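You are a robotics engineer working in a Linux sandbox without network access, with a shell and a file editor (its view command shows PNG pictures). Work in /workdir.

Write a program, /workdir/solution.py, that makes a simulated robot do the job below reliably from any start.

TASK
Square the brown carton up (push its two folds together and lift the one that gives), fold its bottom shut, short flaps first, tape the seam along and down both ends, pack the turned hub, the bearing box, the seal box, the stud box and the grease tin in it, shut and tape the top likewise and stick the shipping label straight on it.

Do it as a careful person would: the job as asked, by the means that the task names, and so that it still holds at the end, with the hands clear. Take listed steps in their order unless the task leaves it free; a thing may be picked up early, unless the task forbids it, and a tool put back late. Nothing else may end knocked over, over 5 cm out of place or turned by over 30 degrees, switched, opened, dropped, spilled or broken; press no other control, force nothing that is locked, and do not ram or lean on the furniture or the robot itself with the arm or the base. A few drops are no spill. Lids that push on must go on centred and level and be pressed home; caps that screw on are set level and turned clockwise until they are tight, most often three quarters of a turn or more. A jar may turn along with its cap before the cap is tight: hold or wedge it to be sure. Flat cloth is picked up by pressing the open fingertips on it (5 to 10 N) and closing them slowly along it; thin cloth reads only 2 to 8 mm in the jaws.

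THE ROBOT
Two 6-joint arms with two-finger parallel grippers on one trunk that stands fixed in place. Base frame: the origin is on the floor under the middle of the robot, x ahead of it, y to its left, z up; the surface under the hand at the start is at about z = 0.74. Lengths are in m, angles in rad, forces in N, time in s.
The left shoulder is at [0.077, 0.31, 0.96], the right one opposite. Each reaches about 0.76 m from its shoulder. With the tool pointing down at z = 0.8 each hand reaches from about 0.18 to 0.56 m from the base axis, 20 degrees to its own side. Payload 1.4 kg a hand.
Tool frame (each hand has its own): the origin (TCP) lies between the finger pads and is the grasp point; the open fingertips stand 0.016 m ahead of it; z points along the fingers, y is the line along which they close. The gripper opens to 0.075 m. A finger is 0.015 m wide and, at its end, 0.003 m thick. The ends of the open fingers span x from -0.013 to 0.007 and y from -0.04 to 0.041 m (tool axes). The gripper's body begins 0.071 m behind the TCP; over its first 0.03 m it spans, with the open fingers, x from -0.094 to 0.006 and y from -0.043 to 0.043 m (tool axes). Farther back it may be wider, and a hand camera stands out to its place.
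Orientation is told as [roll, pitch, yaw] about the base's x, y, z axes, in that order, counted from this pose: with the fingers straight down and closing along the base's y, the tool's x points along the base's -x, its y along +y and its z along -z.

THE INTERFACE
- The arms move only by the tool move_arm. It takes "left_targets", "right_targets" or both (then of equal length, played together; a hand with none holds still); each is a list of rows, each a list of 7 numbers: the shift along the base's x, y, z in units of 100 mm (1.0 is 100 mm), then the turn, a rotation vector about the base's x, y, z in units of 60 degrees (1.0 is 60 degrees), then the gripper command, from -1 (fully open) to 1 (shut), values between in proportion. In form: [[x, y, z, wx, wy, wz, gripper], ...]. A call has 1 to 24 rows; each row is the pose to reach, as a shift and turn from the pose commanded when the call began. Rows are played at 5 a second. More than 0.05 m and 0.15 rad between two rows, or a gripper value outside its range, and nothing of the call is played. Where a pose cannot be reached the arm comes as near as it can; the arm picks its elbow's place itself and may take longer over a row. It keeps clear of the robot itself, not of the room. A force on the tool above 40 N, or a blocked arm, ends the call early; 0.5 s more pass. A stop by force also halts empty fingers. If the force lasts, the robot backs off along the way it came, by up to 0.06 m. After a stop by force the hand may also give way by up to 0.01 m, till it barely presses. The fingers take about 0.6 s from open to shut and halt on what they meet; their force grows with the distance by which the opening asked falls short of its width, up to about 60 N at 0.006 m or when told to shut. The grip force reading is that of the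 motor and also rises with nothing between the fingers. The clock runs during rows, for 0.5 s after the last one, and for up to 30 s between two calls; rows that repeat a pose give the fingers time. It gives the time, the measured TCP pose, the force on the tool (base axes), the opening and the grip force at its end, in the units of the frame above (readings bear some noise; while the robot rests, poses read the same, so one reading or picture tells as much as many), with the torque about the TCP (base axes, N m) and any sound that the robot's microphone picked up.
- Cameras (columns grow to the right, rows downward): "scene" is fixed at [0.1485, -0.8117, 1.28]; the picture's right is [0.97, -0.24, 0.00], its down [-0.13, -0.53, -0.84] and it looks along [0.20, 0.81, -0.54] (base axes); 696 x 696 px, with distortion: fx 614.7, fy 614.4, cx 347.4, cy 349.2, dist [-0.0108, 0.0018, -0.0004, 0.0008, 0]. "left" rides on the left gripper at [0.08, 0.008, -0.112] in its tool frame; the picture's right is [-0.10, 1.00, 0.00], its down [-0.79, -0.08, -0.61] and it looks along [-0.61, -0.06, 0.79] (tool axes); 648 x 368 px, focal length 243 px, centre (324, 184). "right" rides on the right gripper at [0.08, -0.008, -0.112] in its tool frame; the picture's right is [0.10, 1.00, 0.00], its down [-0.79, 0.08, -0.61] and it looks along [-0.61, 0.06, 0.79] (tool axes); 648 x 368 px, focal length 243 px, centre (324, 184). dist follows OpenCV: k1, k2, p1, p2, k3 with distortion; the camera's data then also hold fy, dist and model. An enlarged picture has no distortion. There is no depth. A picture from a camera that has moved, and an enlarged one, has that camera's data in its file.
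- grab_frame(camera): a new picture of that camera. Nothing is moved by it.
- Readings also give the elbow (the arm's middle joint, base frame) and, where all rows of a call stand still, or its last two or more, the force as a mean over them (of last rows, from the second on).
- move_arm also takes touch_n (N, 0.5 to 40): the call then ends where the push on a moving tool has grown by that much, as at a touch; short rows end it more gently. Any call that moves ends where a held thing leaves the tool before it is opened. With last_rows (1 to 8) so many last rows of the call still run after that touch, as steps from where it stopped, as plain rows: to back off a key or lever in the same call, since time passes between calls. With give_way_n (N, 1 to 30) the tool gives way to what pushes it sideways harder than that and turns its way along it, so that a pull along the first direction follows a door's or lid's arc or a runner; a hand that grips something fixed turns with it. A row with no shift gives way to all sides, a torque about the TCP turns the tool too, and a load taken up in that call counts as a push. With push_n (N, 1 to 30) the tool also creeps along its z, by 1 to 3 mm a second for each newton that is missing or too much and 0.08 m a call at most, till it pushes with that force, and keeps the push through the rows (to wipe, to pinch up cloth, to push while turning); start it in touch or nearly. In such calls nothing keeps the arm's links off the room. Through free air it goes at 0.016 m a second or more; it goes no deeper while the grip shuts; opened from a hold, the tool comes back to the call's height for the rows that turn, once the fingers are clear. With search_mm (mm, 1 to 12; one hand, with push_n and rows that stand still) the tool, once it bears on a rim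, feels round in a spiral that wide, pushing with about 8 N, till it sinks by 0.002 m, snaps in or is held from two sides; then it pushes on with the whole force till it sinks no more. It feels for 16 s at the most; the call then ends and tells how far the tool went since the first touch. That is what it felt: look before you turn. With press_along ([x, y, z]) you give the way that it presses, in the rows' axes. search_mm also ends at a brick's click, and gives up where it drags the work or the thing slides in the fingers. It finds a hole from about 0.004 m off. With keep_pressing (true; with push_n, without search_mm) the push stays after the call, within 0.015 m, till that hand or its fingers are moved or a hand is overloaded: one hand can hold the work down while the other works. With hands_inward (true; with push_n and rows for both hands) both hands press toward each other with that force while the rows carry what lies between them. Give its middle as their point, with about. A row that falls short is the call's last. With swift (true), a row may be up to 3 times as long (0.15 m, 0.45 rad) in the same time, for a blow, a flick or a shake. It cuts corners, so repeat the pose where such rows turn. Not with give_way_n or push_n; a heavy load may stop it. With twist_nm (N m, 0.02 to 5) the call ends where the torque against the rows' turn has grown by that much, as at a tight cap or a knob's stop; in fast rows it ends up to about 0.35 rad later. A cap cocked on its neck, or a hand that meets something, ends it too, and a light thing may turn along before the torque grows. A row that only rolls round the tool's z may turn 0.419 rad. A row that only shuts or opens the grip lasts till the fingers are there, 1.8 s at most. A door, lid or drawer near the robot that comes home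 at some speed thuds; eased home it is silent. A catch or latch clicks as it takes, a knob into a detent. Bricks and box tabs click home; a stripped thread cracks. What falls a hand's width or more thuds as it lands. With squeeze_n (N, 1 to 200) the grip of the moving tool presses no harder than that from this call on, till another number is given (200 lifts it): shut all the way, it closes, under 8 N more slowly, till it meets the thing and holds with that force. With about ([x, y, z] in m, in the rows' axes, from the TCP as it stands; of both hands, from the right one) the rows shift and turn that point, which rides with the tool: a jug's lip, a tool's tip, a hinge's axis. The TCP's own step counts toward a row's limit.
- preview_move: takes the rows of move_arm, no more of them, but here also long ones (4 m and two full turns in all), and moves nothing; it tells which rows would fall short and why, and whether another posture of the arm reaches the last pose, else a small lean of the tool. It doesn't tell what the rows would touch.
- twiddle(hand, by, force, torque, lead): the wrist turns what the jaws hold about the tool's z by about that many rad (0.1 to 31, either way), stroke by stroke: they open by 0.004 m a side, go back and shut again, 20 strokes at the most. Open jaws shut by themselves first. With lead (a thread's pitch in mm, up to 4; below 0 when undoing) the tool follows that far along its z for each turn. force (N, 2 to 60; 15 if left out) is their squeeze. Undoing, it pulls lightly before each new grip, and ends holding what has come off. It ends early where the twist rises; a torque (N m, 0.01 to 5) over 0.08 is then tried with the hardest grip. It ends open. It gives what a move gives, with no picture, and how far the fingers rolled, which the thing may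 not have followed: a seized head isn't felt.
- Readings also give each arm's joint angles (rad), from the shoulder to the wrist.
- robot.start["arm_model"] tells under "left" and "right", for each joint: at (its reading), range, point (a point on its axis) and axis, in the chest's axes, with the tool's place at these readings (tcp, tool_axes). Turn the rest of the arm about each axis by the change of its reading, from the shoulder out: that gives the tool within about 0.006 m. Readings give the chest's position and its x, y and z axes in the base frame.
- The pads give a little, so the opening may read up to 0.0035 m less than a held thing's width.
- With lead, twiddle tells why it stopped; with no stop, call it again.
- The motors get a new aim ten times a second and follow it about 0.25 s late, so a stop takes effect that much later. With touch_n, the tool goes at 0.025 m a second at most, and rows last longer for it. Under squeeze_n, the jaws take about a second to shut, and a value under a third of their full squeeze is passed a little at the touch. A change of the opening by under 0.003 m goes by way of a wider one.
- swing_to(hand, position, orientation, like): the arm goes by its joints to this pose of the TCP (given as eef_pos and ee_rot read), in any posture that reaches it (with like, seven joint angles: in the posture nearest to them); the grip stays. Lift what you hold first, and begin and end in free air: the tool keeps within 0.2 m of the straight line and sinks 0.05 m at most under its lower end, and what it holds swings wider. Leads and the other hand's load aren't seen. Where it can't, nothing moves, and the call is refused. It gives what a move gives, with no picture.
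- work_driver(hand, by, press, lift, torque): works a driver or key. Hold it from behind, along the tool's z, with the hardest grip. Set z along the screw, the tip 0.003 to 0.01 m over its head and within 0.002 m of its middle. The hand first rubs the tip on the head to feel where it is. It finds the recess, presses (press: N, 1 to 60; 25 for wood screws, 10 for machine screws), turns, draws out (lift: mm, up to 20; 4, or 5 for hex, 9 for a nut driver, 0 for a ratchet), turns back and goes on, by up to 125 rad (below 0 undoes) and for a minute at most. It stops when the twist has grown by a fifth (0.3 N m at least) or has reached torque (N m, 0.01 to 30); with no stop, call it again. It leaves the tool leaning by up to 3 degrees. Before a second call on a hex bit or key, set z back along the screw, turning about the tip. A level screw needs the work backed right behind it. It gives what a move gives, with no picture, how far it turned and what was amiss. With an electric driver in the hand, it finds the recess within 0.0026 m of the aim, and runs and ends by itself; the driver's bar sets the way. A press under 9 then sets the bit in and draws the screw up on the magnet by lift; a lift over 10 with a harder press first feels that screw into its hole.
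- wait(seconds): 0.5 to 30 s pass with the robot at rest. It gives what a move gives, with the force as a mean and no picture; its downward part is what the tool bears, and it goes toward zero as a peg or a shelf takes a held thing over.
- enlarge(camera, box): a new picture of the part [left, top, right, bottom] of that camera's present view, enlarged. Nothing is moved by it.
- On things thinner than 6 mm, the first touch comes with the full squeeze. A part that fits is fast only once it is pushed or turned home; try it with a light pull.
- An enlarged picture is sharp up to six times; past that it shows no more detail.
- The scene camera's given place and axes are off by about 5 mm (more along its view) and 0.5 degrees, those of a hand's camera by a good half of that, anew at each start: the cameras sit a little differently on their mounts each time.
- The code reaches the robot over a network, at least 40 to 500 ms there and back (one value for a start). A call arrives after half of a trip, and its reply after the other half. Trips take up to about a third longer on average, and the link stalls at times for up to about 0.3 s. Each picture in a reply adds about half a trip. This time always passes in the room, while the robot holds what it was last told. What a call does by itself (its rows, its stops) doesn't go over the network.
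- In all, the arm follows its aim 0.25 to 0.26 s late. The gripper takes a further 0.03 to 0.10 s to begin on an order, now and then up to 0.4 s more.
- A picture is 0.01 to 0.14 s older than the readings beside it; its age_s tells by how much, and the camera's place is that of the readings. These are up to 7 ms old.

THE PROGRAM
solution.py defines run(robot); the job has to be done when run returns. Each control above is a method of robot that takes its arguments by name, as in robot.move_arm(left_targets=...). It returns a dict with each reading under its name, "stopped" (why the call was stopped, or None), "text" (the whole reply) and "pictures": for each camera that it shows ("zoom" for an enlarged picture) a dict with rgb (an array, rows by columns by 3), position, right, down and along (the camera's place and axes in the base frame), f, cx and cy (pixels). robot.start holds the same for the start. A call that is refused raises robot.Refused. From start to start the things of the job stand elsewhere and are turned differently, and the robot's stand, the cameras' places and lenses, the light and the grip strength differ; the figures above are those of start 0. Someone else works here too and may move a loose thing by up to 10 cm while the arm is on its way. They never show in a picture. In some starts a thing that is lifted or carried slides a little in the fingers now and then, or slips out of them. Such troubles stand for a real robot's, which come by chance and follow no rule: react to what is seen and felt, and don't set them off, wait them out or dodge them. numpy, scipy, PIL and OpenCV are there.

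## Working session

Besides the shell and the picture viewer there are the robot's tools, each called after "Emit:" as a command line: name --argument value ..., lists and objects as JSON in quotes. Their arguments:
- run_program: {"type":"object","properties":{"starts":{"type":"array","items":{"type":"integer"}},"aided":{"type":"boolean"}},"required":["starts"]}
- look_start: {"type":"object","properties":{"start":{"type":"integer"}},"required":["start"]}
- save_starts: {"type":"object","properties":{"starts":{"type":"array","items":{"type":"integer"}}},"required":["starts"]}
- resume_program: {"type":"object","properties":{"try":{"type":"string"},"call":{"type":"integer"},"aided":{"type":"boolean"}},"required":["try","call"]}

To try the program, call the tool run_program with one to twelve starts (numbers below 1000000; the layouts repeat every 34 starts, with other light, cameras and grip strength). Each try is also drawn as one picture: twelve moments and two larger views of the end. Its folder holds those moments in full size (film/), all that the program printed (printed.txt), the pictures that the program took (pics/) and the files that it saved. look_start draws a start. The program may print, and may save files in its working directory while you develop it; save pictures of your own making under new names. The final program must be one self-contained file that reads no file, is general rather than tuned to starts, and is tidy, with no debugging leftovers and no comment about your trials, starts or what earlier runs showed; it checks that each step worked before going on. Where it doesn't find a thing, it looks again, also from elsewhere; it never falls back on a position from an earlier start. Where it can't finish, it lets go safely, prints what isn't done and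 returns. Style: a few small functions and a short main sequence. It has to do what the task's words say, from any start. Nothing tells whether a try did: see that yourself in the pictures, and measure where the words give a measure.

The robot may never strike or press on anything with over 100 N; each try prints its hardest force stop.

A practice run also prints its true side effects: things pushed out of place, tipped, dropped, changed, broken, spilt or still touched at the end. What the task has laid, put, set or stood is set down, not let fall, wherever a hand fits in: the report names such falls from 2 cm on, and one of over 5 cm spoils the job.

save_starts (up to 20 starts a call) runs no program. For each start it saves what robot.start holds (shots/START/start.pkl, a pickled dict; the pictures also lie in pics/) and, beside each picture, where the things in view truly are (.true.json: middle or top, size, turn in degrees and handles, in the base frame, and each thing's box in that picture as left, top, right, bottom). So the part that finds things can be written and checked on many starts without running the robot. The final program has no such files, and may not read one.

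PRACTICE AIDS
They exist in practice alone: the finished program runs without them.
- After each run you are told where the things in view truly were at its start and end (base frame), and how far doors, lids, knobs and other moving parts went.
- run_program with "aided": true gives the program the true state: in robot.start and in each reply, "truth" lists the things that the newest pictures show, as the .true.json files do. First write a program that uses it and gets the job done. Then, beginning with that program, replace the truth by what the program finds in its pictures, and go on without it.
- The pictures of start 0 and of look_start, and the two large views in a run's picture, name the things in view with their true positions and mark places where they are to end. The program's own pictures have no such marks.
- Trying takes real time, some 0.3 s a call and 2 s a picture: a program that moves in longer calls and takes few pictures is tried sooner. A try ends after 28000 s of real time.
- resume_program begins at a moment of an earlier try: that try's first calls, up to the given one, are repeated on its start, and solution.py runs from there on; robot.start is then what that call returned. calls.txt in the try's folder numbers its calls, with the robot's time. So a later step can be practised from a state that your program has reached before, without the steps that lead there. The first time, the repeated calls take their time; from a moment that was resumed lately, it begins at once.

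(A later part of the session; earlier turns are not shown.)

```bash
cd /workdir && wc -l dev/*.py && cat dev/core.py
```

```text
  238 dev/box.py
  234 dev/core.py
   54 dev/dbg.py
   35 dev/e.py
   19 dev/e_cal.py
   37 dev/e_long.py
   24 dev/e_short.py
    6 dev/e_sq.py
   17 dev/e_survey.py
    8 dev/exp1.py
  225 dev/eyes.py
   19 dev/ik.py
  102 dev/look.py
  180 dev/rig.py
   75 dev/shapes.py
   74 dev/st.py
  135 dev/tape.py
   50 dev/truth.py
   18 dev/util.py
 1550 total
from collections import namedtuple
from copy import copy

import numpy as np
import cv2
from scipy.ndimage import map_coordinates, uniform_filter1d
from scipy.sparse.csgraph import shortest_path
from scipy.spatial import ConvexHull
from scipy.spatial.transform import Rotation as Rot

TABLE = 0.74
DOWN = np.diag([-1.0, 1.0, -1.0])
X, Y, Z = np.eye(3)
OPEN, SHUT = -1.0, 1.0
FINGERTIP, NO_LOAD = 0.016 * Z, (0.0, np.zeros(3))
Aim = namedtuple('Aim', 'at R grip push', defaults=(None, None, None, np.zeros(3)))
Block = namedtuple('Block', 'at R half')
STIFFNESS = np.array([80.0, 80.0, 80.0, 10.0, 10.0, 10.0])


def vec(*a):
    return np.array(a, float)


def unit(v):
    return np.asarray(v, float) / np.linalg.norm(v)


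def turn(axis, degrees):
    return Rot.from_rotvec(unit(axis) * np.radians(degrees)).as_matrix()


def rotvec(matrix):
    return Rot.from_matrix(matrix).as_rotvec()


def facing(heading, lean, roll=0.0):
    """Tool axes: fingers leaning from straight down toward a heading, rolled about themselves (degrees)."""
    return turn(Z, heading) @ turn(Y, -lean) @ turn(Z, roll) @ DOWN


def heading(v):
    return np.degrees(np.arctan2(v[1], v[0]))


def sincos(degrees):
    return np.sin(np.radians(degrees)), np.cos(np.radians(degrees))


def gap(balls, blocks):
    """The least distance between balls (x, y, z, radius) and blocks."""
    at, R, half = map(np.array, zip(*blocks))
    beyond = np.abs((balls[:, :3] - at[:, None]) @ R) - half[:, None]
    return float((np.linalg.norm(np.maximum(beyond, 0), axis=2) - balls[:, 3]).min())


class Spot:
    """A place on the table with a heading: u runs along it (a), v to its left (n), z up."""

    def __init__(self, at, degrees):
        self.at, self.heading, self.R = vec(at[0], at[1], TABLE), float(degrees), turn(Z, degrees)
        self.a, self.n = self.R[:, 0], self.R[:, 1]

    def __call__(self, u=0.0, v=0.0, z=0.0):
        return self.at + self.R @ (u, v, z)

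    def block(self, size, u=0.0, v=0.0):
        return Block(self(u, v, size[2] / 2), self.R, vec(*size) / 2)

    def toward(self, other, share):
        return Spot(self.at + share * (other.at - self.at), self.heading + share * (other.heading - self.heading))


def jaws(width):
    """Gripper command for an opening in metres."""
    return float(np.clip(1 - 2 * width / 0.075, -1, 1))


def hand_balls(width):
    """Balls that fill a hand, in its own axes; the last two are the fingertips."""
    body = [(-0.044, 0, -0.167, 0.038), (-0.044, 0, -0.125, 0.034), (0.08, 0, -0.112, 0.019), (0.035, 0, -0.112, 0.012)]
    body += [(x, y, -0.086, 0.02) for x in (-0.077, -0.044, -0.011) for y in (-0.026, 0.026)]
    fingers = ((-0.055, -0.055, 0.016), (-0.012, -0.05, 0.016), (-0.03, -0.03, 0.012), (-0.006, -0.02, 0.011),
               (-0.003, 0.008, 0.008))
    return np.array(body + [(x, side * max(width / 2 - r / 2, 0.003), z, r) for x, z, r in fingers for side in (1, -1)])


class Arm:
    """One arm: its readings, the pose last commanded and its kinematics."""

    def __init__(self, name, start):
        self.name = name
        model = start['arm_model'][name]
        real = [0, 1, 3, 4, 5, 6]
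        chest, axes = vec(*start['chest position']), np.array(start['chest axes']).T
        self.zero = np.array(model['at'])[real]
        self.limits = np.array(model['range'])[real]
        self.points = np.array(model['point'])[real] @ axes.T + chest
        self.axes = np.array([unit(a) for a in np.array(model['axis'])[real] @ axes.T])
        self.home = (axes @ model['tcp'] + chest,
                     Rot.from_matrix(axes @ np.array(model['tool_axes']).T).as_matrix())
        self.shoulder = vec(*self.points[0, :2], self.points[1, 2])
        self.offset, self.shift = np.zeros(6), np.zeros(3)
        self.read(start)
        self.tip, self.load, self.held, self.trim = FINGERTIP, NO_LOAD, np.zeros((0, 4)), np.zeros(6)
        self.reset(jaws(self.width))

    def read(self, reply):
        get = lambda key: np.array(reply[self.name + '_' + key], float)
        self.told = get('eef_pos'), Rot.from_euler('xyz', get('ee_rot')).as_matrix() @ DOWN
        self.force, self.width = get('force'), float(get('width'))
        self.q = get('joint angles')[[0, 1, 3, 4, 5, 6]]
        self.p, self.R = self.turned(self.told[0] + self.shift, self.told[1], self.q, self.offset)

    def chain(self, q):
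        """Tool pose, and each joint's point and axis, at these joint angles."""
        R, t, points, axes = np.eye(3), np.zeros(3), [], []
        for point, axis, angle in zip(self.points, self.axes, q - self.zero):
            points.append(R @ point + t)
            axes.append(R @ axis)
            step = cv2.Rodrigues(axis * angle)[0]
            t = t + R @ (point - step @ point)
            R = R @ step
        return R @ self.home[0] + t, R @ self.home[1], np.array(points), np.array(axes)

    def levers(self, q):
        """How the tool shifts and turns with each joint."""
        p, _, points, axes = self.chain(q)
        return np.cross(axes, p - points).T, axes.T

    def turned(self, p, R, q, by):
        """A pose near the joint angles q, after the joints have turned by so much."""
        (here, faced), (there, turned) = self.chain(q)[:2], self.chain(q + by)[:2]
        return p + there - here, turned @ faced.T @ R

    def solve(self, p, R):
        """Joint angles for a pose, and how far (rad) the nearest joint stays from its end."""
        x, z = R[:, 0], R[:, 2]
        wrist = p - 0.1665 * z - 0.0437 * x - self.shoulder
        swing = np.arctan2(wrist[1], wrist[0])
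        out = vec(np.cos(swing), np.sin(swing), 0)
        pitch = np.arctan2(-z[2], z @ out)
        far, high = wrist @ out - 0.0738 * np.cos(pitch) - 0.02, wrist[2] + 0.0738 * np.sin(pitch)
        stretch = (far ** 2 + high ** 2 - 0.264 ** 2 - 0.2522 ** 2) / (2 * 0.264 * 0.2522)
        bend = np.arccos(np.clip(stretch, -1, 1))
        upper = np.arctan2(high, far) + np.arctan2(0.2522 * np.sin(bend), 0.264 + 0.2522 * np.cos(bend))
        side = np.sin(pitch) * out + np.cos(pitch) * Z
        mirror = np.sign(self.axes[0, 2])
        q = vec(mirror * swing, np.pi / 2 - upper, bend + 0.2402, pitch + upper - bend - 0.2402,
                np.pi / 2 - mirror * np.arcsin(np.clip(z @ np.cross(Z, out), -1, 1)),
                mirror * np.arctan2(np.cross(x, side) @ z, -side @ x))
        room = min((q - self.limits[:, 0]).min(), (self.limits[:, 1] - q).min(), bend - 0.15)
        return q, float(room if stretch < 1 else 1 - stretch - 0.15)

    def balls(self, q, grip):
        """Balls that fill the arm and what it holds; the last two are the fingertips."""
        p, R, points, _ = self.chain(q)
        links = np.vstack([np.linspace(points[2], points[3], 5), np.linspace(points[3], points[4], 3)[1:]])
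        hand = np.vstack([self.held, hand_balls(0.0375 * (1 - grip))])
        return np.vstack([np.c_[links, np.full(len(links), 0.04)], np.c_[p + hand[:, :3] @ R.T, hand[:, 3]]])

    def reachable(self, aim):
        """The aim with the tool turned as little as it takes to bring it within reach."""
        R = aim.R
        for _ in range(40):
            p = aim.at - R @ self.tip
            q, room = self.solve(p, R)
            if room >= 0.03:
                break
            if q[2] < 0.43:
                R = turn(np.cross(R[:, 2], aim.at - self.shoulder), 2) @ R
            else:
                R = self.chain(np.clip(q, *(self.limits + vec(0.035, -0.035)).T))[1]
        return aim._replace(R=R)

    def tool(self, aim):
        """The tool's pose for an aim of the working tip."""
        return aim.at - aim.R @ self.tip, aim.R

    def command(self, aim):
        """The pose to command for an aim, allowing for the joints' offsets and how they give under load and push."""
        p, R = self.tool(aim)
        q = np.clip(self.solve(p, R)[0], *self.limits.T)
        points, axes = self.chain(q)[2:]
        loads = ((self.load[0] * Z, p + R @ self.load[1]), (aim.push, aim.at))
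        torque = sum(np.cross(axes, at - points) @ force for force, at in loads)
        p, R = self.turned(p, R, q, np.clip(q + torque / STIFFNESS - self.offset, *self.limits.T) - q)
        return p - self.shift + self.trim[:3], Rot.from_rotvec(self.trim[3:]).as_matrix() @ R

    def work_with(self, tip, load=NO_LOAD, held=()):
        """From now on aims place this point of the tool; load is a weight and where it hangs, held its balls."""
        self.aim = self.aim._replace(at=self.aim.at + self.aim.R @ (tip - self.tip))
        self.tip, self.load, self.held = tip, load, np.reshape(held, (-1, 4))

    def reset(self, grip):
        self.aim, self.sent = Aim(self.at, self.R, grip), self.told

    @property
    def at(self):
        return self.p + self.R @ self.tip


class Camera:
    """A picture with the place of the camera that took it."""

    def __init__(self, picture):
        self.rgb = np.asarray(picture['rgb'])
        self.at = np.array(picture['position'], float)
        axes = np.array([picture[k] for k in ('right', 'down', 'along')], float).T
        self.R = Rot.from_matrix(axes).as_matrix()
        self.K = np.array([[picture['f'], 0, picture['cx']],
                           [0, picture.get('fy', picture['f']), picture['cy']], [0, 0, 1.0]])
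        self.dist = np.array(picture.get('dist', np.zeros(5)), float)

    def project(self, points):
        points = np.asarray(points, float)
        c = (points.reshape(-1, 3) - self.at) @ self.R
        x, y = (c[:, :2] / np.maximum(c[:, 2:], 1e-4)).T
        k1, k2, p1, p2, k3 = self.dist
        r2 = np.minimum(x * x + y * y, 4.0)
        gain = 1 + r2 * (k1 + r2 * (k2 + r2 * k3))
        u = x * gain + 2 * p1 * x * y + p2 * (r2 + 2 * x * x)
        v = y * gain + p1 * (r2 + 2 * y * y) + 2 * p2 * x * y
        uv = np.c_[u, v] * np.diag(self.K)[:2] + self.K[:2, 2] - 0.5
        return uv.reshape(points.shape[:-1] + (2,))

    def rays(self, pixels):
        pixels = np.asarray(pixels, float).reshape(-1, 1, 2) + 0.5
        flat = cv2.undistortPoints(pixels, self.K, self.dist).reshape(-1, 2)
        return np.c_[flat, np.ones(len(flat))] @ self.R.T

    def on_plane(self, pixels, z):
        rays = self.rays(pixels)
        return self.at + rays * ((z - self.at[2]) / rays[:, 2])[:, None]
```

```bash
cd /workdir && cat dev/eyes.py
```

```text
TABLE_TINT = vec(-0.185, 0.225)
Fit = namedtuple('Fit', 'numbers spread quality errors moves')
CAMERA_DOUBT = np.r_[np.tile([0.012, 0.015, 0.02, 0.04, 0.03, 0.05] + [0.003] * 3 + [0.0015] * 3 + [0.004] * 3, 2), [0.006] * 3, [0.009] * 3]
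CUBE = np.array([(x, y, z) for x in (-1, 1) for y in (-1, 1) for z in (-1, 1)], float)
BALL = np.array([v / np.linalg.norm(v) for v in np.mgrid[-1:2, -1:2, -1:2].reshape(3, -1).T if v.any()])
FINGER = np.array([(0.008, -0.002, 0.019), (-0.012, -0.002, 0.019), (0.008, 0.005, 0.019), (0.008, -0.002, -0.07),
                   (0.008, 0.028, -0.05), (-0.075, -0.002, -0.065), (-0.075, 0.03, -0.065)])
PALM = Block(vec(-0.044, 0, -0.085), np.eye(3), vec(0.052, 0.056, 0.018))


def ramp(value, low, high):
    return np.clip((value - low) / (high - low), 0, 1)


def cuboid(block):
    return block.at + (CUBE * block.half) @ block.R.T


def drum(spot, radius, low, high, u=0.0, v=0.0):
    """The corners of an upright cylinder."""
    return np.array([spot(u + radius * c, v + radius * s, z) for s, c in map(sincos, range(0, 360, 20)) for z in (low, high)])


class View(Camera):
    """A picture sorted by colour, with the part that the robot leaves open and the ways its camera may be off."""

    def __init__(self, picture, pivot, basis, doubt):
        super().__init__(picture)
        self.pivot, self.basis, self.doubt = pivot, basis, np.repeat(doubt, 3)
        logs = np.log(cv2.GaussianBlur(self.rgb.astype(np.float32), (0, 0), 0.6) + 4)
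        self.light, tint = logs.mean(axis=2), logs[..., ::2] - logs[..., 1:2]
        bluish = (np.abs(tint - TABLE_TINT) < 0.11).all(axis=2) & (self.light > 3.8)
        if bluish.mean() > 0.02:
            tint = tint + TABLE_TINT - np.median(tint[bluish], axis=0)
        self.light -= np.median(self.light[bluish]) if bluish.mean() > 0.02 else 4.6
        self.tint, self.maps, self.open = tint, {}, np.pad(np.ones_like(self.light)[3:-3, 3:-3], 3)

    def hide(self, points):
        """Leave out what lies behind the hull of these points."""
        points = points[(points - self.at) @ self.R[:, 2] > 0.02]
        if len(points) > 2:
            cv2.fillConvexPoly(self.open, cv2.convexHull(self.project(points).astype(np.int32)), 0)

    def share(self, colour):
        """How surely each pixel has this colour."""
        if colour not in self.maps:
            self.maps[colour] = COLOURS[colour](*np.moveaxis(self.tint, 2, 0), self.light).astype(np.float32)
        return self.maps[colour]

    def sees(self, points):
        return sample(self.open, self.project(points)) * ((points - self.at) @ self.R[:, 2] > 0.03)

    def moved(self, by):
        view, R = copy(self), Rot.from_rotvec(by[3:]).as_matrix()
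        view.at, view.R, view.pivot = self.pivot + R @ (self.at - self.pivot) + by[:3], R @ self.R, self.pivot + by[:3]
        return view


def hued(hue, spread, strength):
    def share(red, blue, light):
        off = np.abs((np.degrees(np.arctan2(blue, red)) - hue + 180) % 360 - 180)
        return ramp(off, spread + 6, spread - 6) * ramp(np.hypot(red, blue), 0.6 * strength, 1.4 * strength)
    return share


def table_like(red, blue, light):
    return ramp(np.hypot(red - 1.1 * TABLE_TINT[0], blue - 1.1 * TABLE_TINT[1]), 0.24, 0.12)


COLOURS = {'brown': hued(-52, 22, 0.18), 'red': hued(-5, 20, 0.45), 'yellow': hued(-80, 10, 0.5),
           'green': hued(-145, 25, 0.3), 'blue': hued(130, 20, 0.58), 'table': table_like,
           'thing': lambda *pixel: 1 - table_like(*pixel),
           'white': lambda red, blue, light: ramp(np.hypot(red, blue), 0.22, 0.12) * ramp(light, 0.15, 0.5),
           'grey': lambda red, blue, light: ramp(np.hypot(red, blue), 0.2, 0.1) * ramp(light, -0.7, -0.4),
           'dark': lambda red, blue, light: ramp(light, -0.05, -0.4)}


def first_hits(eye, rays, hulls):
    """Which hull each ray meets first (-1 for none), and how far along it."""
    depths = np.full((len(hulls) + 1, len(rays)), 1e3)
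    for k, hull in enumerate(hulls):
        slope = rays @ hull.equations[:, :3].T + 1e-12
        depth = -(hull.equations @ np.r_[eye, 1]) / slope
        enter, leave = np.where(slope < 0, depth, 0).max(axis=1), np.where(slope > 0, depth, 1e3).min(axis=1)
        depths[k + 1] = np.where(np.maximum(enter, 0) < leave, enter, 2e3)
    return depths.argmin(axis=0) - 1, depths.min(axis=0)


def contour(view, solids, hulls, spacing=0.006):
    """Points on the visible outlines of solids: as mixes of all corners, with pixel, normal and what lies to each side."""
    corners = np.vstack([points for points, _ in solids])
    rows, first = [], 0
    for k, hull in enumerate(hulls):
        front = hull.equations @ np.r_[view.at, 1] > 0
        for face, side in zip(*np.nonzero(front[:, None] & ~front[hull.neighbors])):
            i, j = np.delete(hull.simplices[face], side) + first
            if np.cross(corners[i] - view.at, corners[j] - view.at) @ (hull.points.mean(axis=0) - view.at) < 0:
                i, j = j, i
            count = int(np.linalg.norm(corners[i] - corners[j]) / spacing + 0.3)
            rows += [(k, i, j, (step + 0.5) / count) for step in range(count)]
        first += len(hull.points)
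    own, i, j, part = np.reshape(rows, (-1, 4)).T
    mix = np.eye(len(corners))[i.astype(int)] * (1 - part[:, None]) + np.eye(len(corners))[j.astype(int)] * part[:, None]
    points = mix @ corners
    pixel = view.project(points)
    along = view.project(points + 0.01 * (corners[j.astype(int)] - corners[i.astype(int)])) - pixel
    normal = along[:, ::-1] * (1, -1) / (np.linalg.norm(along, axis=1, keepdims=True) + 1e-9)
    seen = view.sees(points) > 0.5
    if not seen.any():
        return mix[seen], pixel[seen], normal[seen], own[seen], own[seen]
    mix, pixel, normal, own = mix[seen], pixel[seen], normal[seen], own[seen]
    inner, near = first_hits(view.at, view.rays(pixel - 0.05 * normal), hulls)
    outer, far = first_hits(view.at, view.rays(pixel + 2.5 * normal), hulls)
    colours = np.array([colour for _, colour in solids] + ['none'])
    seen = (inner == own) & (far > near + np.where(colours[inner] == colours[outer], 0.012, -0.001))
    return mix[seen], pixel[seen], normal[seen], inner[seen], outer[seen]


def sample(image, pixels):
    return map_coordinates(image, (pixels[..., 1], pixels[..., 0]), order=1, mode='nearest', prefilter=False)


def find_edges(view, solids, hulls, reach):
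    """For points on the outlines, where the picture has the edge that belongs there, and how clearly."""
    mix, pixel, normal, inner, outer = contour(view, solids, hulls)
    if not len(mix):
        return mix, pixel, normal, np.zeros(0)
    steps = np.arange(-reach - 3, reach + 3.1, 0.5)
    lines = pixel[:, None] + steps[:, None] * normal[:, None]
    drop = lambda values: uniform_filter1d(values[:, :-6] - values[:, 6:], 5, axis=1)
    colours = np.array([colour for _, colour in solids] + ['none'])
    clear = 0.6 * ramp(np.abs(drop(sample(view.light, lines))), 0.03, 0.3) * (reach < 7)
    for colour in set(colours[inner]):
        outline = (colours[inner] == colour) & (colours[outer] != colour)
        if outline.any():
            clear[outline] = drop(sample(view.share(colour), lines[outline]))
    clear, steps = clear * sample(view.open, lines)[:, 3:-3], steps[3:-3]
    best = (clear * (1 - 0.35 * np.abs(steps / reach))).argmax(axis=1)
    peak = np.maximum(clear - 0.7 * clear[np.arange(len(best)), best, None], 0) * (np.abs(steps - steps[best, None]) < 2.6)
    offset = peak @ steps / (peak.sum(axis=1) + 1e-9)
    return mix, pixel + offset[:, None] * normal, normal, ramp(clear[np.arange(len(best)), best], 0.15, 0.6)


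def fit(views, model, guess, doubt, reaches=(20, 12, 6, 4, 3), shared=0.0):
    """Adjust a model's numbers, and the cameras, till its outlines lie on the edges in the pictures.

    Gives the numbers, their spread, the share of the outline that was found and the cameras' shared errors."""
    count = len(guess)
    lift = np.hstack([np.vstack([view.basis for view in views]) * shared,
                      np.diag(np.concatenate([view.doubt for view in views]))]).reshape(len(views), 6, -1)
    x = np.zeros(count + lift.shape[2])
    for reach in reaches:
        numbers, moves = guess + doubt * x[:count], lift @ x[count:]
        solids = model(numbers)
        hulls = [ConvexHull(points) for points, _ in solids]
        edges = [find_edges(view.moved(move), solids, hulls, reach) for view, move in zip(views, moves)]
        clear = np.concatenate([edge[3] for edge in edges])

        def misses(solids, moves):
            corners = np.vstack([points for points, _ in solids])
            return np.concatenate([((view.moved(move).project(mix @ corners) - found) * normal).sum(axis=1)
                                   for view, move, (mix, found, normal, _) in zip(views, moves, edges)])

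        miss = misses(solids, moves)
        by_number = [(misses(model(numbers + step), moves) - miss) * 100 for step in np.diag(doubt) / 100]
        by_move = [(misses(solids, moves + step) - miss) * 1e4 for step in np.eye(6) / 1e4]
        by_move = np.einsum('kn,nkj->jn', by_move, np.repeat(lift, [len(edge[3]) for edge in edges], axis=0))
        slope, step = np.vstack([*by_number, by_move]), np.zeros(len(x))
        for width in np.geomspace(reach, reach / 4, 6):
            weight = clear / (1 + ((miss + step @ slope) / width) ** 2) ** 2 / (2 + reach ** 2 / 4)
            spread = np.linalg.inv((slope * weight) @ slope.T + np.eye(len(x)))
            step = -spread @ ((slope * weight) @ miss + x)
        x = x + step
    found = clear * (np.abs(miss + step @ slope) < 2)
    return Fit(guess + doubt * x[:count], doubt * np.sqrt(np.diag(spread)[:count]), found.sum() / (len(found) + 10),
               shared * x[count:count + len(CAMERA_DOUBT)], lift @ x[count:])


class Eyes:
    """The three cameras, with what is known of their errors: each arm's joints and mount, and the fixed one's place."""

    def __init__(self, robot, arms):
        self.robot, self.arms, self.errors = robot, arms, np.zeros(len(CAMERA_DOUBT))
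        self.usual = {arm: arm.levers(arm.solve(vec(0.38, arm.shoulder[1] / 2, 0.88), facing(0, 10))[0])[0] for arm in arms}
        self.scene = Camera(robot.start['pictures']['scene'])

    def view(self, picture, holder=None):
        basis, at = np.zeros((6, len(self.errors))), np.array(picture['position'], float)
        if holder:
            (pivot, R), (shifts, turns), none = holder.told, holder.levers(holder.q), np.zeros((3, 3))
            first = 15 * self.arms.index(holder)
            basis[:, first:first + 15] = np.block([[shifts - self.usual[holder], np.eye(3), R, np.cross(R.T, pivot - at).T],
                                                   [turns, none, none, R]])
            view = View(picture, pivot, basis, (0.0015, 0.006))
            for side in (1, -1):
                view.hide(pivot + (FINGER * (1, side, 1) + side * holder.width / 2 * Y) @ R.T)
            view.hide(pivot + cuboid(PALM) @ R.T)
        else:
            basis[:, 30:] = np.eye(6)
            view = View(picture, at, basis, (0.0005, 0.0005))
        view = view.moved(basis @ self.errors)
        for arm in self.arms:
            balls = arm.held if arm is holder else arm.balls(arm.q, jaws(arm.width))
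            for ball in np.c_[arm.p + balls[:, :3] @ arm.R.T, balls[:, 3]] if arm is holder else balls:
                view.hide(ball[:3] + 1.1 * ball[3] * BALL)
        return view

    def hand(self, arm):
        return self.view(self.robot.grab_frame(camera=arm.name)['pictures'][arm.name], arm)

    def close_up(self, at, size=0.5):
        """The fixed camera's view of a place, enlarged."""
        whole = vec(*self.scene.rgb.shape[1::-1])
        half = np.minimum(whole / whole.max() * size / 2 * self.scene.K[0, 0] / np.linalg.norm(at - self.scene.at), whole / 2)
        middle = np.clip(self.scene.project(at), half, whole - half)
        box = [int(v) for v in (*(middle - half), *(middle + half))]
        return self.view(self.robot.enlarge(camera='scene', box=box)['pictures']['zoom'])

    def learn(self, errors, views):
        """Take over newly found errors; gives the views set right."""
        self.errors = self.errors + errors
        for k, arm in enumerate(self.arms):
            arm.offset = self.errors[15 * k:15 * k + 6]
            arm.shift = self.errors[15 * k + 6:15 * k + 9] - self.usual[arm] @ arm.offset
        return [view.moved(view.basis @ errors) for view in views]
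```

```bash
cd /workdir && cat dev/rig.py
```

```text
class Stuck(Exception):
    """A step that cannot be done."""


def blend(a, b, share):
    """The aim that share of the way from aim a to aim b."""
    R = Rot.from_rotvec(share * rotvec(b.R @ a.R.T)).as_matrix() @ a.R
    return Aim(a.at + share * (b.at - a.at), R, b.grip, a.push + share * (b.push - a.push))


def after(last, aim):
    """An aim in which what was left out stays as it was."""
    return Aim(*(old if new is None else new for old, new in zip(last, aim)))


def steps_between(a, b, speed, spin):
    """How many rows it takes from one pose to another."""
    return int(np.ceil(5 * max(np.linalg.norm(b[0] - a[0]) / speed,
                               np.linalg.norm(rotvec(b[1] @ a[1].T)) / spin, 0.01)))


class Rig:
    """Both arms and the cameras."""

    def __init__(self, robot):
        self.robot = robot
        self.left, self.right = Arm('left', robot.start), Arm('right', robot.start)
        self.arms = (self.left, self.right)
        self.reply, self.eyes = robot.start, Eyes(robot, self.arms)
        self.blocks = {'table': Block(vec(0.6, 0, TABLE - 0.1), np.eye(3), vec(0.4, 1, 0.1)),
                       'bench': Block(vec(0, 0, 0.77), np.eye(3), vec(0.165, 0.48, 0.1))}

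    def note(self, reply):
        self.reply = reply
        for arm in self.arms:
            arm.read(reply)
        return reply

    def play(self, aims, **options):
        """Play equally many aims for one or both arms as rows; tells why it stopped, if it did."""
        rows, last = {arm: [] for arm in aims}, {arm: arm.sent for arm in aims}
        for step in zip(*aims.values()):
            step = [arm.reachable(aim) for arm, aim in zip(aims, step)]
            sent = {arm: arm.command(aim) for arm, aim in zip(aims, step)}
            count = max(steps_between(last[arm], sent[arm], 0.245, 0.74) for arm in aims)
            for arm, aim in zip(aims, step):
                ends = [Aim(*pose, aim.grip, aim.push) for pose in (last[arm], sent[arm])]
                rows[arm] += [(blend(*ends, (k + 1) / count), aim) for k in range(count)]
            last = sent
        for first in range(0, len(rows[arm]), 24):
            targets = {arm.name + '_targets': [
                [*((row.at - arm.sent[0]) * 10).tolist(), *(rotvec(row.R @ arm.sent[1].T) / np.radians(60)).tolist(),
                 row.grip] for row, _ in part[first:first + 24]] for arm, part in rows.items()}
            reply = self.note(self.robot.move_arm(**targets, **options))
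            trouble = reply['stopped']
            for arm, part in rows.items():
                row, arm.aim = part[first:first + 24][-1]
                arm.sent = row[:2]
                self.trace(arm, reply)  # DEV
                short = any(key.startswith(arm.name + ' hand') and 'reach' in key for key in reply)
                if reply['stopped'] or short:
                    arm.reset(row.grip)
                    if not reply['stopped']:
                        arm.sent = arm.command(arm.aim)
                    trouble = trouble or 'out of reach'
            if trouble:
                return trouble
        return None

    def follow(self, paths, speed=0.2, spin=0.7, hold=0, **options):
        """Move arms together in straight lines through equally many aims each."""
        aims = {arm: [arm.aim] for arm in paths}
        for step in zip(*paths.values()):
            legs = {arm: (aims[arm][-1], after(aims[arm][-1], to)) for arm, to in zip(paths, step)}
            count = max(steps_between(arm.command(a), arm.command(b), speed, spin) for arm, (a, b) in legs.items())
            for arm, (a, b) in legs.items():
                aims[arm] += [blend(a, b, (k + 1) / count) for k in range(count)]
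        return self.play({arm: part[1:] + part[-1:] * hold for arm, part in aims.items()}, **options)

    def others(self, but=()):
        return [block for name, block in self.blocks.items() if name not in but]

    def ease(self, arm, aim, blocks):
        """How freely an arm stands at an aim: the room of its joints (rad) or of its body (dm), whichever is less."""
        q, room = arm.solve(*arm.tool(aim))
        return room if room < 0 else min(room, 10 * gap(arm.balls(q, aim.grip)[:-2], blocks))

    def easiest(self, ways, enough=0.2):
        """Of several ways (name, arm, aims, blocks for each aim), the first easy enough or else the easiest."""
        best, found = -np.inf, None
        for name, arm, aims, blocks in ways:
            least = enough
            for aim, near in zip(aims, blocks):
                least = min(least, self.ease(arm, aim, near))
                if least <= best:
                    break
            if least > best:
                best, found = least, name
            if best >= enough:
                break
        return found, best

    def partner(self, arm, margin=0.0):
        """Blocks that fill the other arm."""
        other = self.arms[arm is self.left]
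        points = other.chain(other.q)[2]
        balls = np.vstack([np.c_[np.linspace(points[1], points[2], 4)[:3], np.full(3, 0.04)],
                           other.balls(other.q, SHUT)[:len(other.held) + 17:2]])
        return [Block(ball[:3], np.eye(3), np.full(3, ball[3] + margin)) for ball in balls]

    def route(self, arm, goal, margin):
        """Joint angles that lead an arm round the known things and the other arm to a goal."""
        blocks = self.others() + self.partner(arm, margin)
        ends = (arm.aim, goal)
        vias = [arm.reachable(aim._replace(at=aim.at + up * Z - back * aim.R[:, 2]))
                for aim in ends for up, back in ((0.05, 0), (0.11, 0), (0.18, 0), (0.02, 0.06), (0.1, 0.08))]
        vias += [Aim(arm.shoulder + (x, y, 0.08), facing(np.degrees(np.arctan2(y, x)), 35))
                 for x, y in ((0.36, 0), (0.3, -0.2), (0.3, 0.2))]
        nodes = np.array([np.clip(arm.solve(*arm.tool(aim))[0], *(arm.limits + vec(0.02, -0.02)).T)
                          for aim in (*ends, *vias)])
        room = lambda q: gap(arm.balls(q, goal.grip), blocks)
        need = np.minimum([room(q) - 0.003 for q in nodes[:2]], 0.025)
        cost = np.linalg.norm((nodes[:, None] - nodes) * (2, 2, 2, 1, 1, 0.5), axis=2) + 0.2
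        tried = set()
        while True:
            before = shortest_path(cost, indices=1, return_predecessors=True)[1]
            way = [0]
            while way[-1] != 1:
                way.append(before[way[-1]])
            fresh = [leg for leg in zip(way, way[1:]) if leg not in tried]
            if not fresh:
                return nodes[way]
            for i, j in fresh:
                tried |= {(i, j), (j, i)}
                steps = np.linspace(nodes[i], nodes[j], int(cost[i, j] / 0.1) + 2)
                wanted = np.min([need[k] + 0.06 * np.linalg.norm(steps - nodes[k], axis=1) for k in (0, 1)], axis=0)
                lack = (np.minimum(wanted, 0.025) - [room(q) for q in steps]).max()
                cost[i, j] = cost[j, i] = cost[i, j] + 2000 * max(lack, 0)

    def travel(self, goals):
        """Move arms through free air, one after the other and by their joints, which keeps the way within reach."""
        goals = {arm: arm.reachable(after(arm.aim, goal)) for arm, goal in goals.items()}
        crowded = lambda arm: -gap(arm.balls(arm.solve(*arm.tool(goals[arm]))[0], SHUT), self.partner(arm))
        for arm in sorted(goals, key=crowded):
            goal = goals[arm]
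            for margin in (0.01, 0.04, 0.07):
                way = self.route(arm, goal, margin)
                poses = [arm.chain(q)[:2] for a, b in zip(way, way[1:])
                         for q in np.linspace(a, b, int(np.abs((b - a) * (1.4, 1.4, 1.4, 1, 1, 1)).max() / 0.13) + 2)[1:]]
                arm.trim = np.zeros(6)
                trouble = self.play({arm: [Aim(p + R @ arm.tip, R, goal.grip) for p, R in poses[:-1]] + [goal]})
                if not trouble or np.linalg.norm(arm.at - goal.at) < 0.02:
                    arm.aim = goal
                    break
            else:
                raise Stuck(f'the {arm.name} arm finds no way ({trouble})')

    def go(self, arm, at=None, R=None, grip=None, push=np.zeros(3), **options):
        return self.follow({arm: [Aim(at, R, grip, push)]}, **options)

    def shift(self, arm, by, **options):
        return self.go(arm, arm.aim.at + by, **options)

    def steer(self, arm, *ways):
        """Allow, in the next moves, for how far an arm has strayed along directions in which nothing holds it."""
        arm.trim = arm.trim + 0.7 * np.r_[sum(((arm.aim.at - arm.at) @ way) * way for way in ways), np.zeros(3)]

    def settle(self, *arms, within=0.0015, tries=3):
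        """Take out sag and friction, so that arms in free air stand where they were sent."""
        for _ in range(tries):
            off = {arm: np.r_[arm.tool(arm.aim)[0] - arm.p, rotvec(arm.aim.R @ arm.R.T)] for arm in arms}
            off = {arm: error for arm, error in off.items()
                   if np.linalg.norm(error[:3]) > within or np.linalg.norm(error[3:]) > 0.025}
            if not off:
                return
            for arm, error in off.items():
                arm.trim = arm.trim + 0.8 * error
            self.play({arm: [arm.aim] for arm in off})
```

```bash
cd /workdir && cat dev/shapes.py dev/look.py
```

```text
GOODS = {'turned hub': (0.052, 0.052, 0.03), 'bearing box': (0.052, 0.052, 0.02), 'seal box': (0.052, 0.052, 0.022),
         'stud box': (0.07, 0.042, 0.028), 'grease tin': (0.05, 0.05, 0.026)}
PAINT = {'stud box': 'yellow', 'seal box': 'green', 'bearing box': 'blue', 'grease tin': 'red', 'turned hub': 'grey'}
ROUND = ('turned hub', 'grease tin')
LONG, WIDE, HIGH, FLAP, BOARD = 0.21, 0.15, 0.091, 0.075, 0.003
GUN_HEIGHT, LABEL_HEIGHT = 0.028, 0.075
ORIGIN = Spot((0, 0), 0)


class Carton(namedtuple('Carton', 'spot standing wall flaps')):
    """Where the carton's middle is, whether it stands on an end, and the angles of its walls and flaps.

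    The flaps go near, right, far, left: first those on top, or toward the robot while it lies, then the others."""

    def boards(self):
        sine, cosine = sincos(self.wall)
        long, short = LONG * X, WIDE * (cosine * X + sine * Z)
        corners = (0 * X, long, long + short, short) + 0.007 * max(cosine, 0) ** 2 * np.outer((0, 0, 1, 1), Z)
        boards = []
        for k, side in enumerate((long, short, -long, -short)):
            along, length, half = unit(side), np.linalg.norm(side), HIGH / 2 - 0.004 * (k % 2)
            inward = np.cross(along, Y)
            middle = corners[k] + (side - long - short + BOARD * inward) / 2
            boards.append(Block(middle, np.c_[along, Y, inward], vec(length / 2, half, BOARD / 2)))
            for end, angle in ((-Y, self.flaps[k]), (Y, self.flaps[k + 4])):
                out = sincos(angle)[1] * end + sincos(angle)[0] * inward
                boards.append(Block(middle + half * end + out * FLAP / 2, np.c_[along, out, np.cross(along, out)],
                                    vec(length / 2 - 0.003, FLAP / 2, BOARD / 2)))
        R, at = self.spot.R @ turn(X, -90 * self.standing), self.spot(0, 0, self.middle)
        return [Block(at + R @ board.at, R @ board.R, board.half) for board in boards]

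    def solids(self):
        return [(cuboid(board), 'brown') for board in self.boards()]

    @property
    def middle(self):
        if not self.standing:
            return WIDE / 2 * sincos(self.wall)[0]
        return HIGH / 2 + (0.002 if self.flaps[4] > 45 else FLAP)

    @property
    def rim(self):
        return self.middle + HIGH / 2

    def bent(self, which, angle):
        flaps = self.flaps.copy()
        flaps[list(which)] = angle
        return self._replace(flaps=flaps)


def good_solids(name, spot):
    if name == 'grease tin':
        return [(drum(spot, 0.025, 0.016, 0.026), 'red')]
    if name == 'turned hub':
        return [(drum(spot, 0.0265, 0.005, 0.009), 'thing'), (drum(spot, 0.0185, 0.009, 0.03), 'thing')]
    return [(cuboid(spot.block(GOODS[name])), 'thing')]


def gun_solids(at, R):
    """The tape gun with its middle at a point, its length along R's x and its roll's axis along R's z."""
    parts = [(drum(ORIGIN, 0.054, -0.022, 0.026, 0.037, 0.0085), 'brown'),
             (drum(ORIGIN, 0.036, 0.0262, 0.027, 0.037, 0.0085), 'red'),
             (drum(ORIGIN, 0.012, -0.023, 0.025, 0.1415, -0.0505), 'thing'),
             (cuboid(Block(ORIGIN(-0.09, -0.017, 0.001), ORIGIN.R, vec(0.063, 0.0095, 0.015))), 'red')]
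    return [(at + (points - ORIGIN.at) @ R.T, colour) for points, colour in parts]


def lying_gun(spot):
    return gun_solids(spot(0, 0, GUN_HEIGHT), spot.R)


def label_solids(spot):
    """The label, and the feeder that it juts out of."""
    return [(cuboid(Block(spot(0, 0, LABEL_HEIGHT), spot.R, vec(0.05, 0.032, 0.0003))), 'white'),
            (cuboid(spot.block((0.108, 0.11, 0.073), 0.035)), 'thing')]
def ring(radius, z, count=8):
    return np.array([ORIGIN(radius * c, radius * s, z) for s, c in map(sincos, np.arange(count) * 360 / count)])


def inside(solids):
    """A few points well within each solid, with its colour."""
    few = lambda points: points[::2] if len(points) == 8 else points[1::6]
    return [(0.7 * few(points) + 0.3 * points.mean(axis=0), colour) for points, colour in solids]


def coloured(views, points, colour):
    """How surely these points have a colour, by all views that show them."""
    total = seen = 0.0
    for view in views:
        weight = view.sees(points)
        total, seen = total + weight * sample(view.share(colour), view.project(points)), seen + weight
    return total / (seen + 0.3)


def search(views, probes, places, headings):
    """The spot, of these places and headings, at which most probes (points and their colour) are right, and its score."""
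    scores = [np.mean([np.log(0.05 + coloured(views, places[:, None] + (points - ORIGIN.at) @ turn(Z, way).T, colour).mean(axis=1))
                       for points, colour in probes], axis=0) for way in headings]
    k, j = np.unravel_index(np.argmax(scores), np.shape(scores))
    return Spot(places[j], headings[k]), float(np.exp(scores[k][j]))


def around(spot, reach, step):
    """Places on the table round a spot."""
    shifts = np.arange(-round(reach / step), round(reach / step) + 1) * step
    return spot.at + np.array([(x, y, 0) for x in shifts for y in shifts if np.hypot(x, y) <= reach + step / 2])


def table_places(step):
    return np.array([(x, y, TABLE) for x in np.arange(0.2, 0.78, step) for y in np.arange(-0.8, 0.52, step)])


def clear_of(places, blocks):
    """The places that lie on none of these blocks."""
    for at, R, half in blocks:
        places = places[(np.abs((places - at) @ R)[:, :2] > half[:2] + 0.015).any(axis=1)]
    return places


def find(views, probes, solids, places, headings, turns=(0,)):
    """Where a thing stands: its colours lead to it and its outline has to fit. None if it is not seen."""
    for _ in range(4):
        start, score = search(views, probes, places, headings)
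        start, score = search(views, probes, around(start, 0.012, 0.004), start.heading + vec(-7, 0, 7)[:len(headings)])
        found = max((fit(views, lambda x: solids(Spot(x, x[2])), vec(*start.at[:2], start.heading + by),
                         vec(0.02, 0.02, 20), (10, 6, 4, 3, 3)) for by in turns), key=lambda found: found.quality)
        log('find', found.numbers, 'score %.2f q %.2f' % (score, found.quality))  # DEV
        if score > 0.35 and found.quality > 0.4:
            return Spot(found.numbers, found.numbers[2])
        places = clear_of(places, [start.block((0.03, 0.03, 0.03))])
    return None


def find_good(views, name, places):
    height = GOODS[name][2]
    rim = ring(0.015, height) if name in ROUND else np.vstack([ring(0.026, height), ring(0.024, 0.006)])
    probes = [(rim, PAINT[name]), (ring(0.014, height), 'thing')] + [(ring(0.045, 0), 'table')] * (name == 'turned hub')
    turns = [0] if name in ROUND else range(0, 180 if name == 'stud box' else 90, 30)
    return find(views, probes, lambda spot: good_solids(name, spot), places, [0], turns)


def find_gun(views, places, headings):
    probes = inside(lying_gun(ORIGIN))[1::2] + [(ring(0.046, 0.054) + (0.037, 0.0085, 0), 'brown')]
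    return find(views, probes, lying_gun, places, headings)


def find_label(views, places, headings):
    paper = np.array([ORIGIN(u, v, LABEL_HEIGHT) for u in (-0.04, 0.0, 0.04) for v in (-0.024, 0.024)])
    beside = np.array([ORIGIN(u, v, 0.07) for u, v in ((0, -0.043), (0, 0.043), (0.04, -0.043), (0.04, 0.043), (0.065, 0))])
    return find(views, [(paper, 'white'), (beside, 'dark')], label_solids, places, headings)


def free_table(views, flat, things):
    """The least and greatest x and y of the table in front of the leaflet."""
    xs, ys = np.arange(0.15, 0.85, 0.004), np.arange(-0.95, 0.65, 0.01)
    places = np.array([[(x, y, TABLE) for y in ys] for x in xs])
    bare = np.all([(np.abs((places - at) @ R)[..., :2] > half[:2] + 0.01).any(axis=2) for at, R, half in things], axis=0)
    blue, near = coloured(views, places, 'table'), bare & (np.abs(ys - flat.at[1] - 0.05) < 0.35)
    rows = (blue * near).sum(axis=1) / near.sum(axis=1)
    edge = xs[np.argmax(rows[3:] - rows[:-3]) + 2]
    white = ((coloured(views, places, 'white') > 0.5) & near).sum(axis=1)
    sides = ys[blue[(xs > edge) & (xs < edge + 0.3)].mean(axis=0) > 0.3]
    return vec(edge, sides.min()), vec(min(xs[(white > 5) & (xs > edge + 0.25)], default=0.85), sides.max())


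def within(places, low, high):
    return places[((places[:, :2] > low) & (places[:, :2] < high)).all(axis=1)]


def find_flat(views):
    """The flat carton, and what its outline tells of the cameras' errors."""
    flat = Carton(ORIGIN, False, 2.0, np.zeros(8))
    spot, _ = search(views, [(np.vstack([points for points, _ in inside(flat.solids())])[::2], 'brown')],
                     table_places(0.025), range(-135, -44, 15))
    found = fit(views, lambda x: flat._replace(spot=Spot(x, x[2])).solids(), vec(*spot.at[:2], spot.heading),
                vec(0.03, 0.03, 15), (36, 26, 18, 12, 8, 5, 3, 3), CAMERA_DOUBT)
    return flat._replace(spot=Spot(found.numbers, found.numbers[2])), found
```

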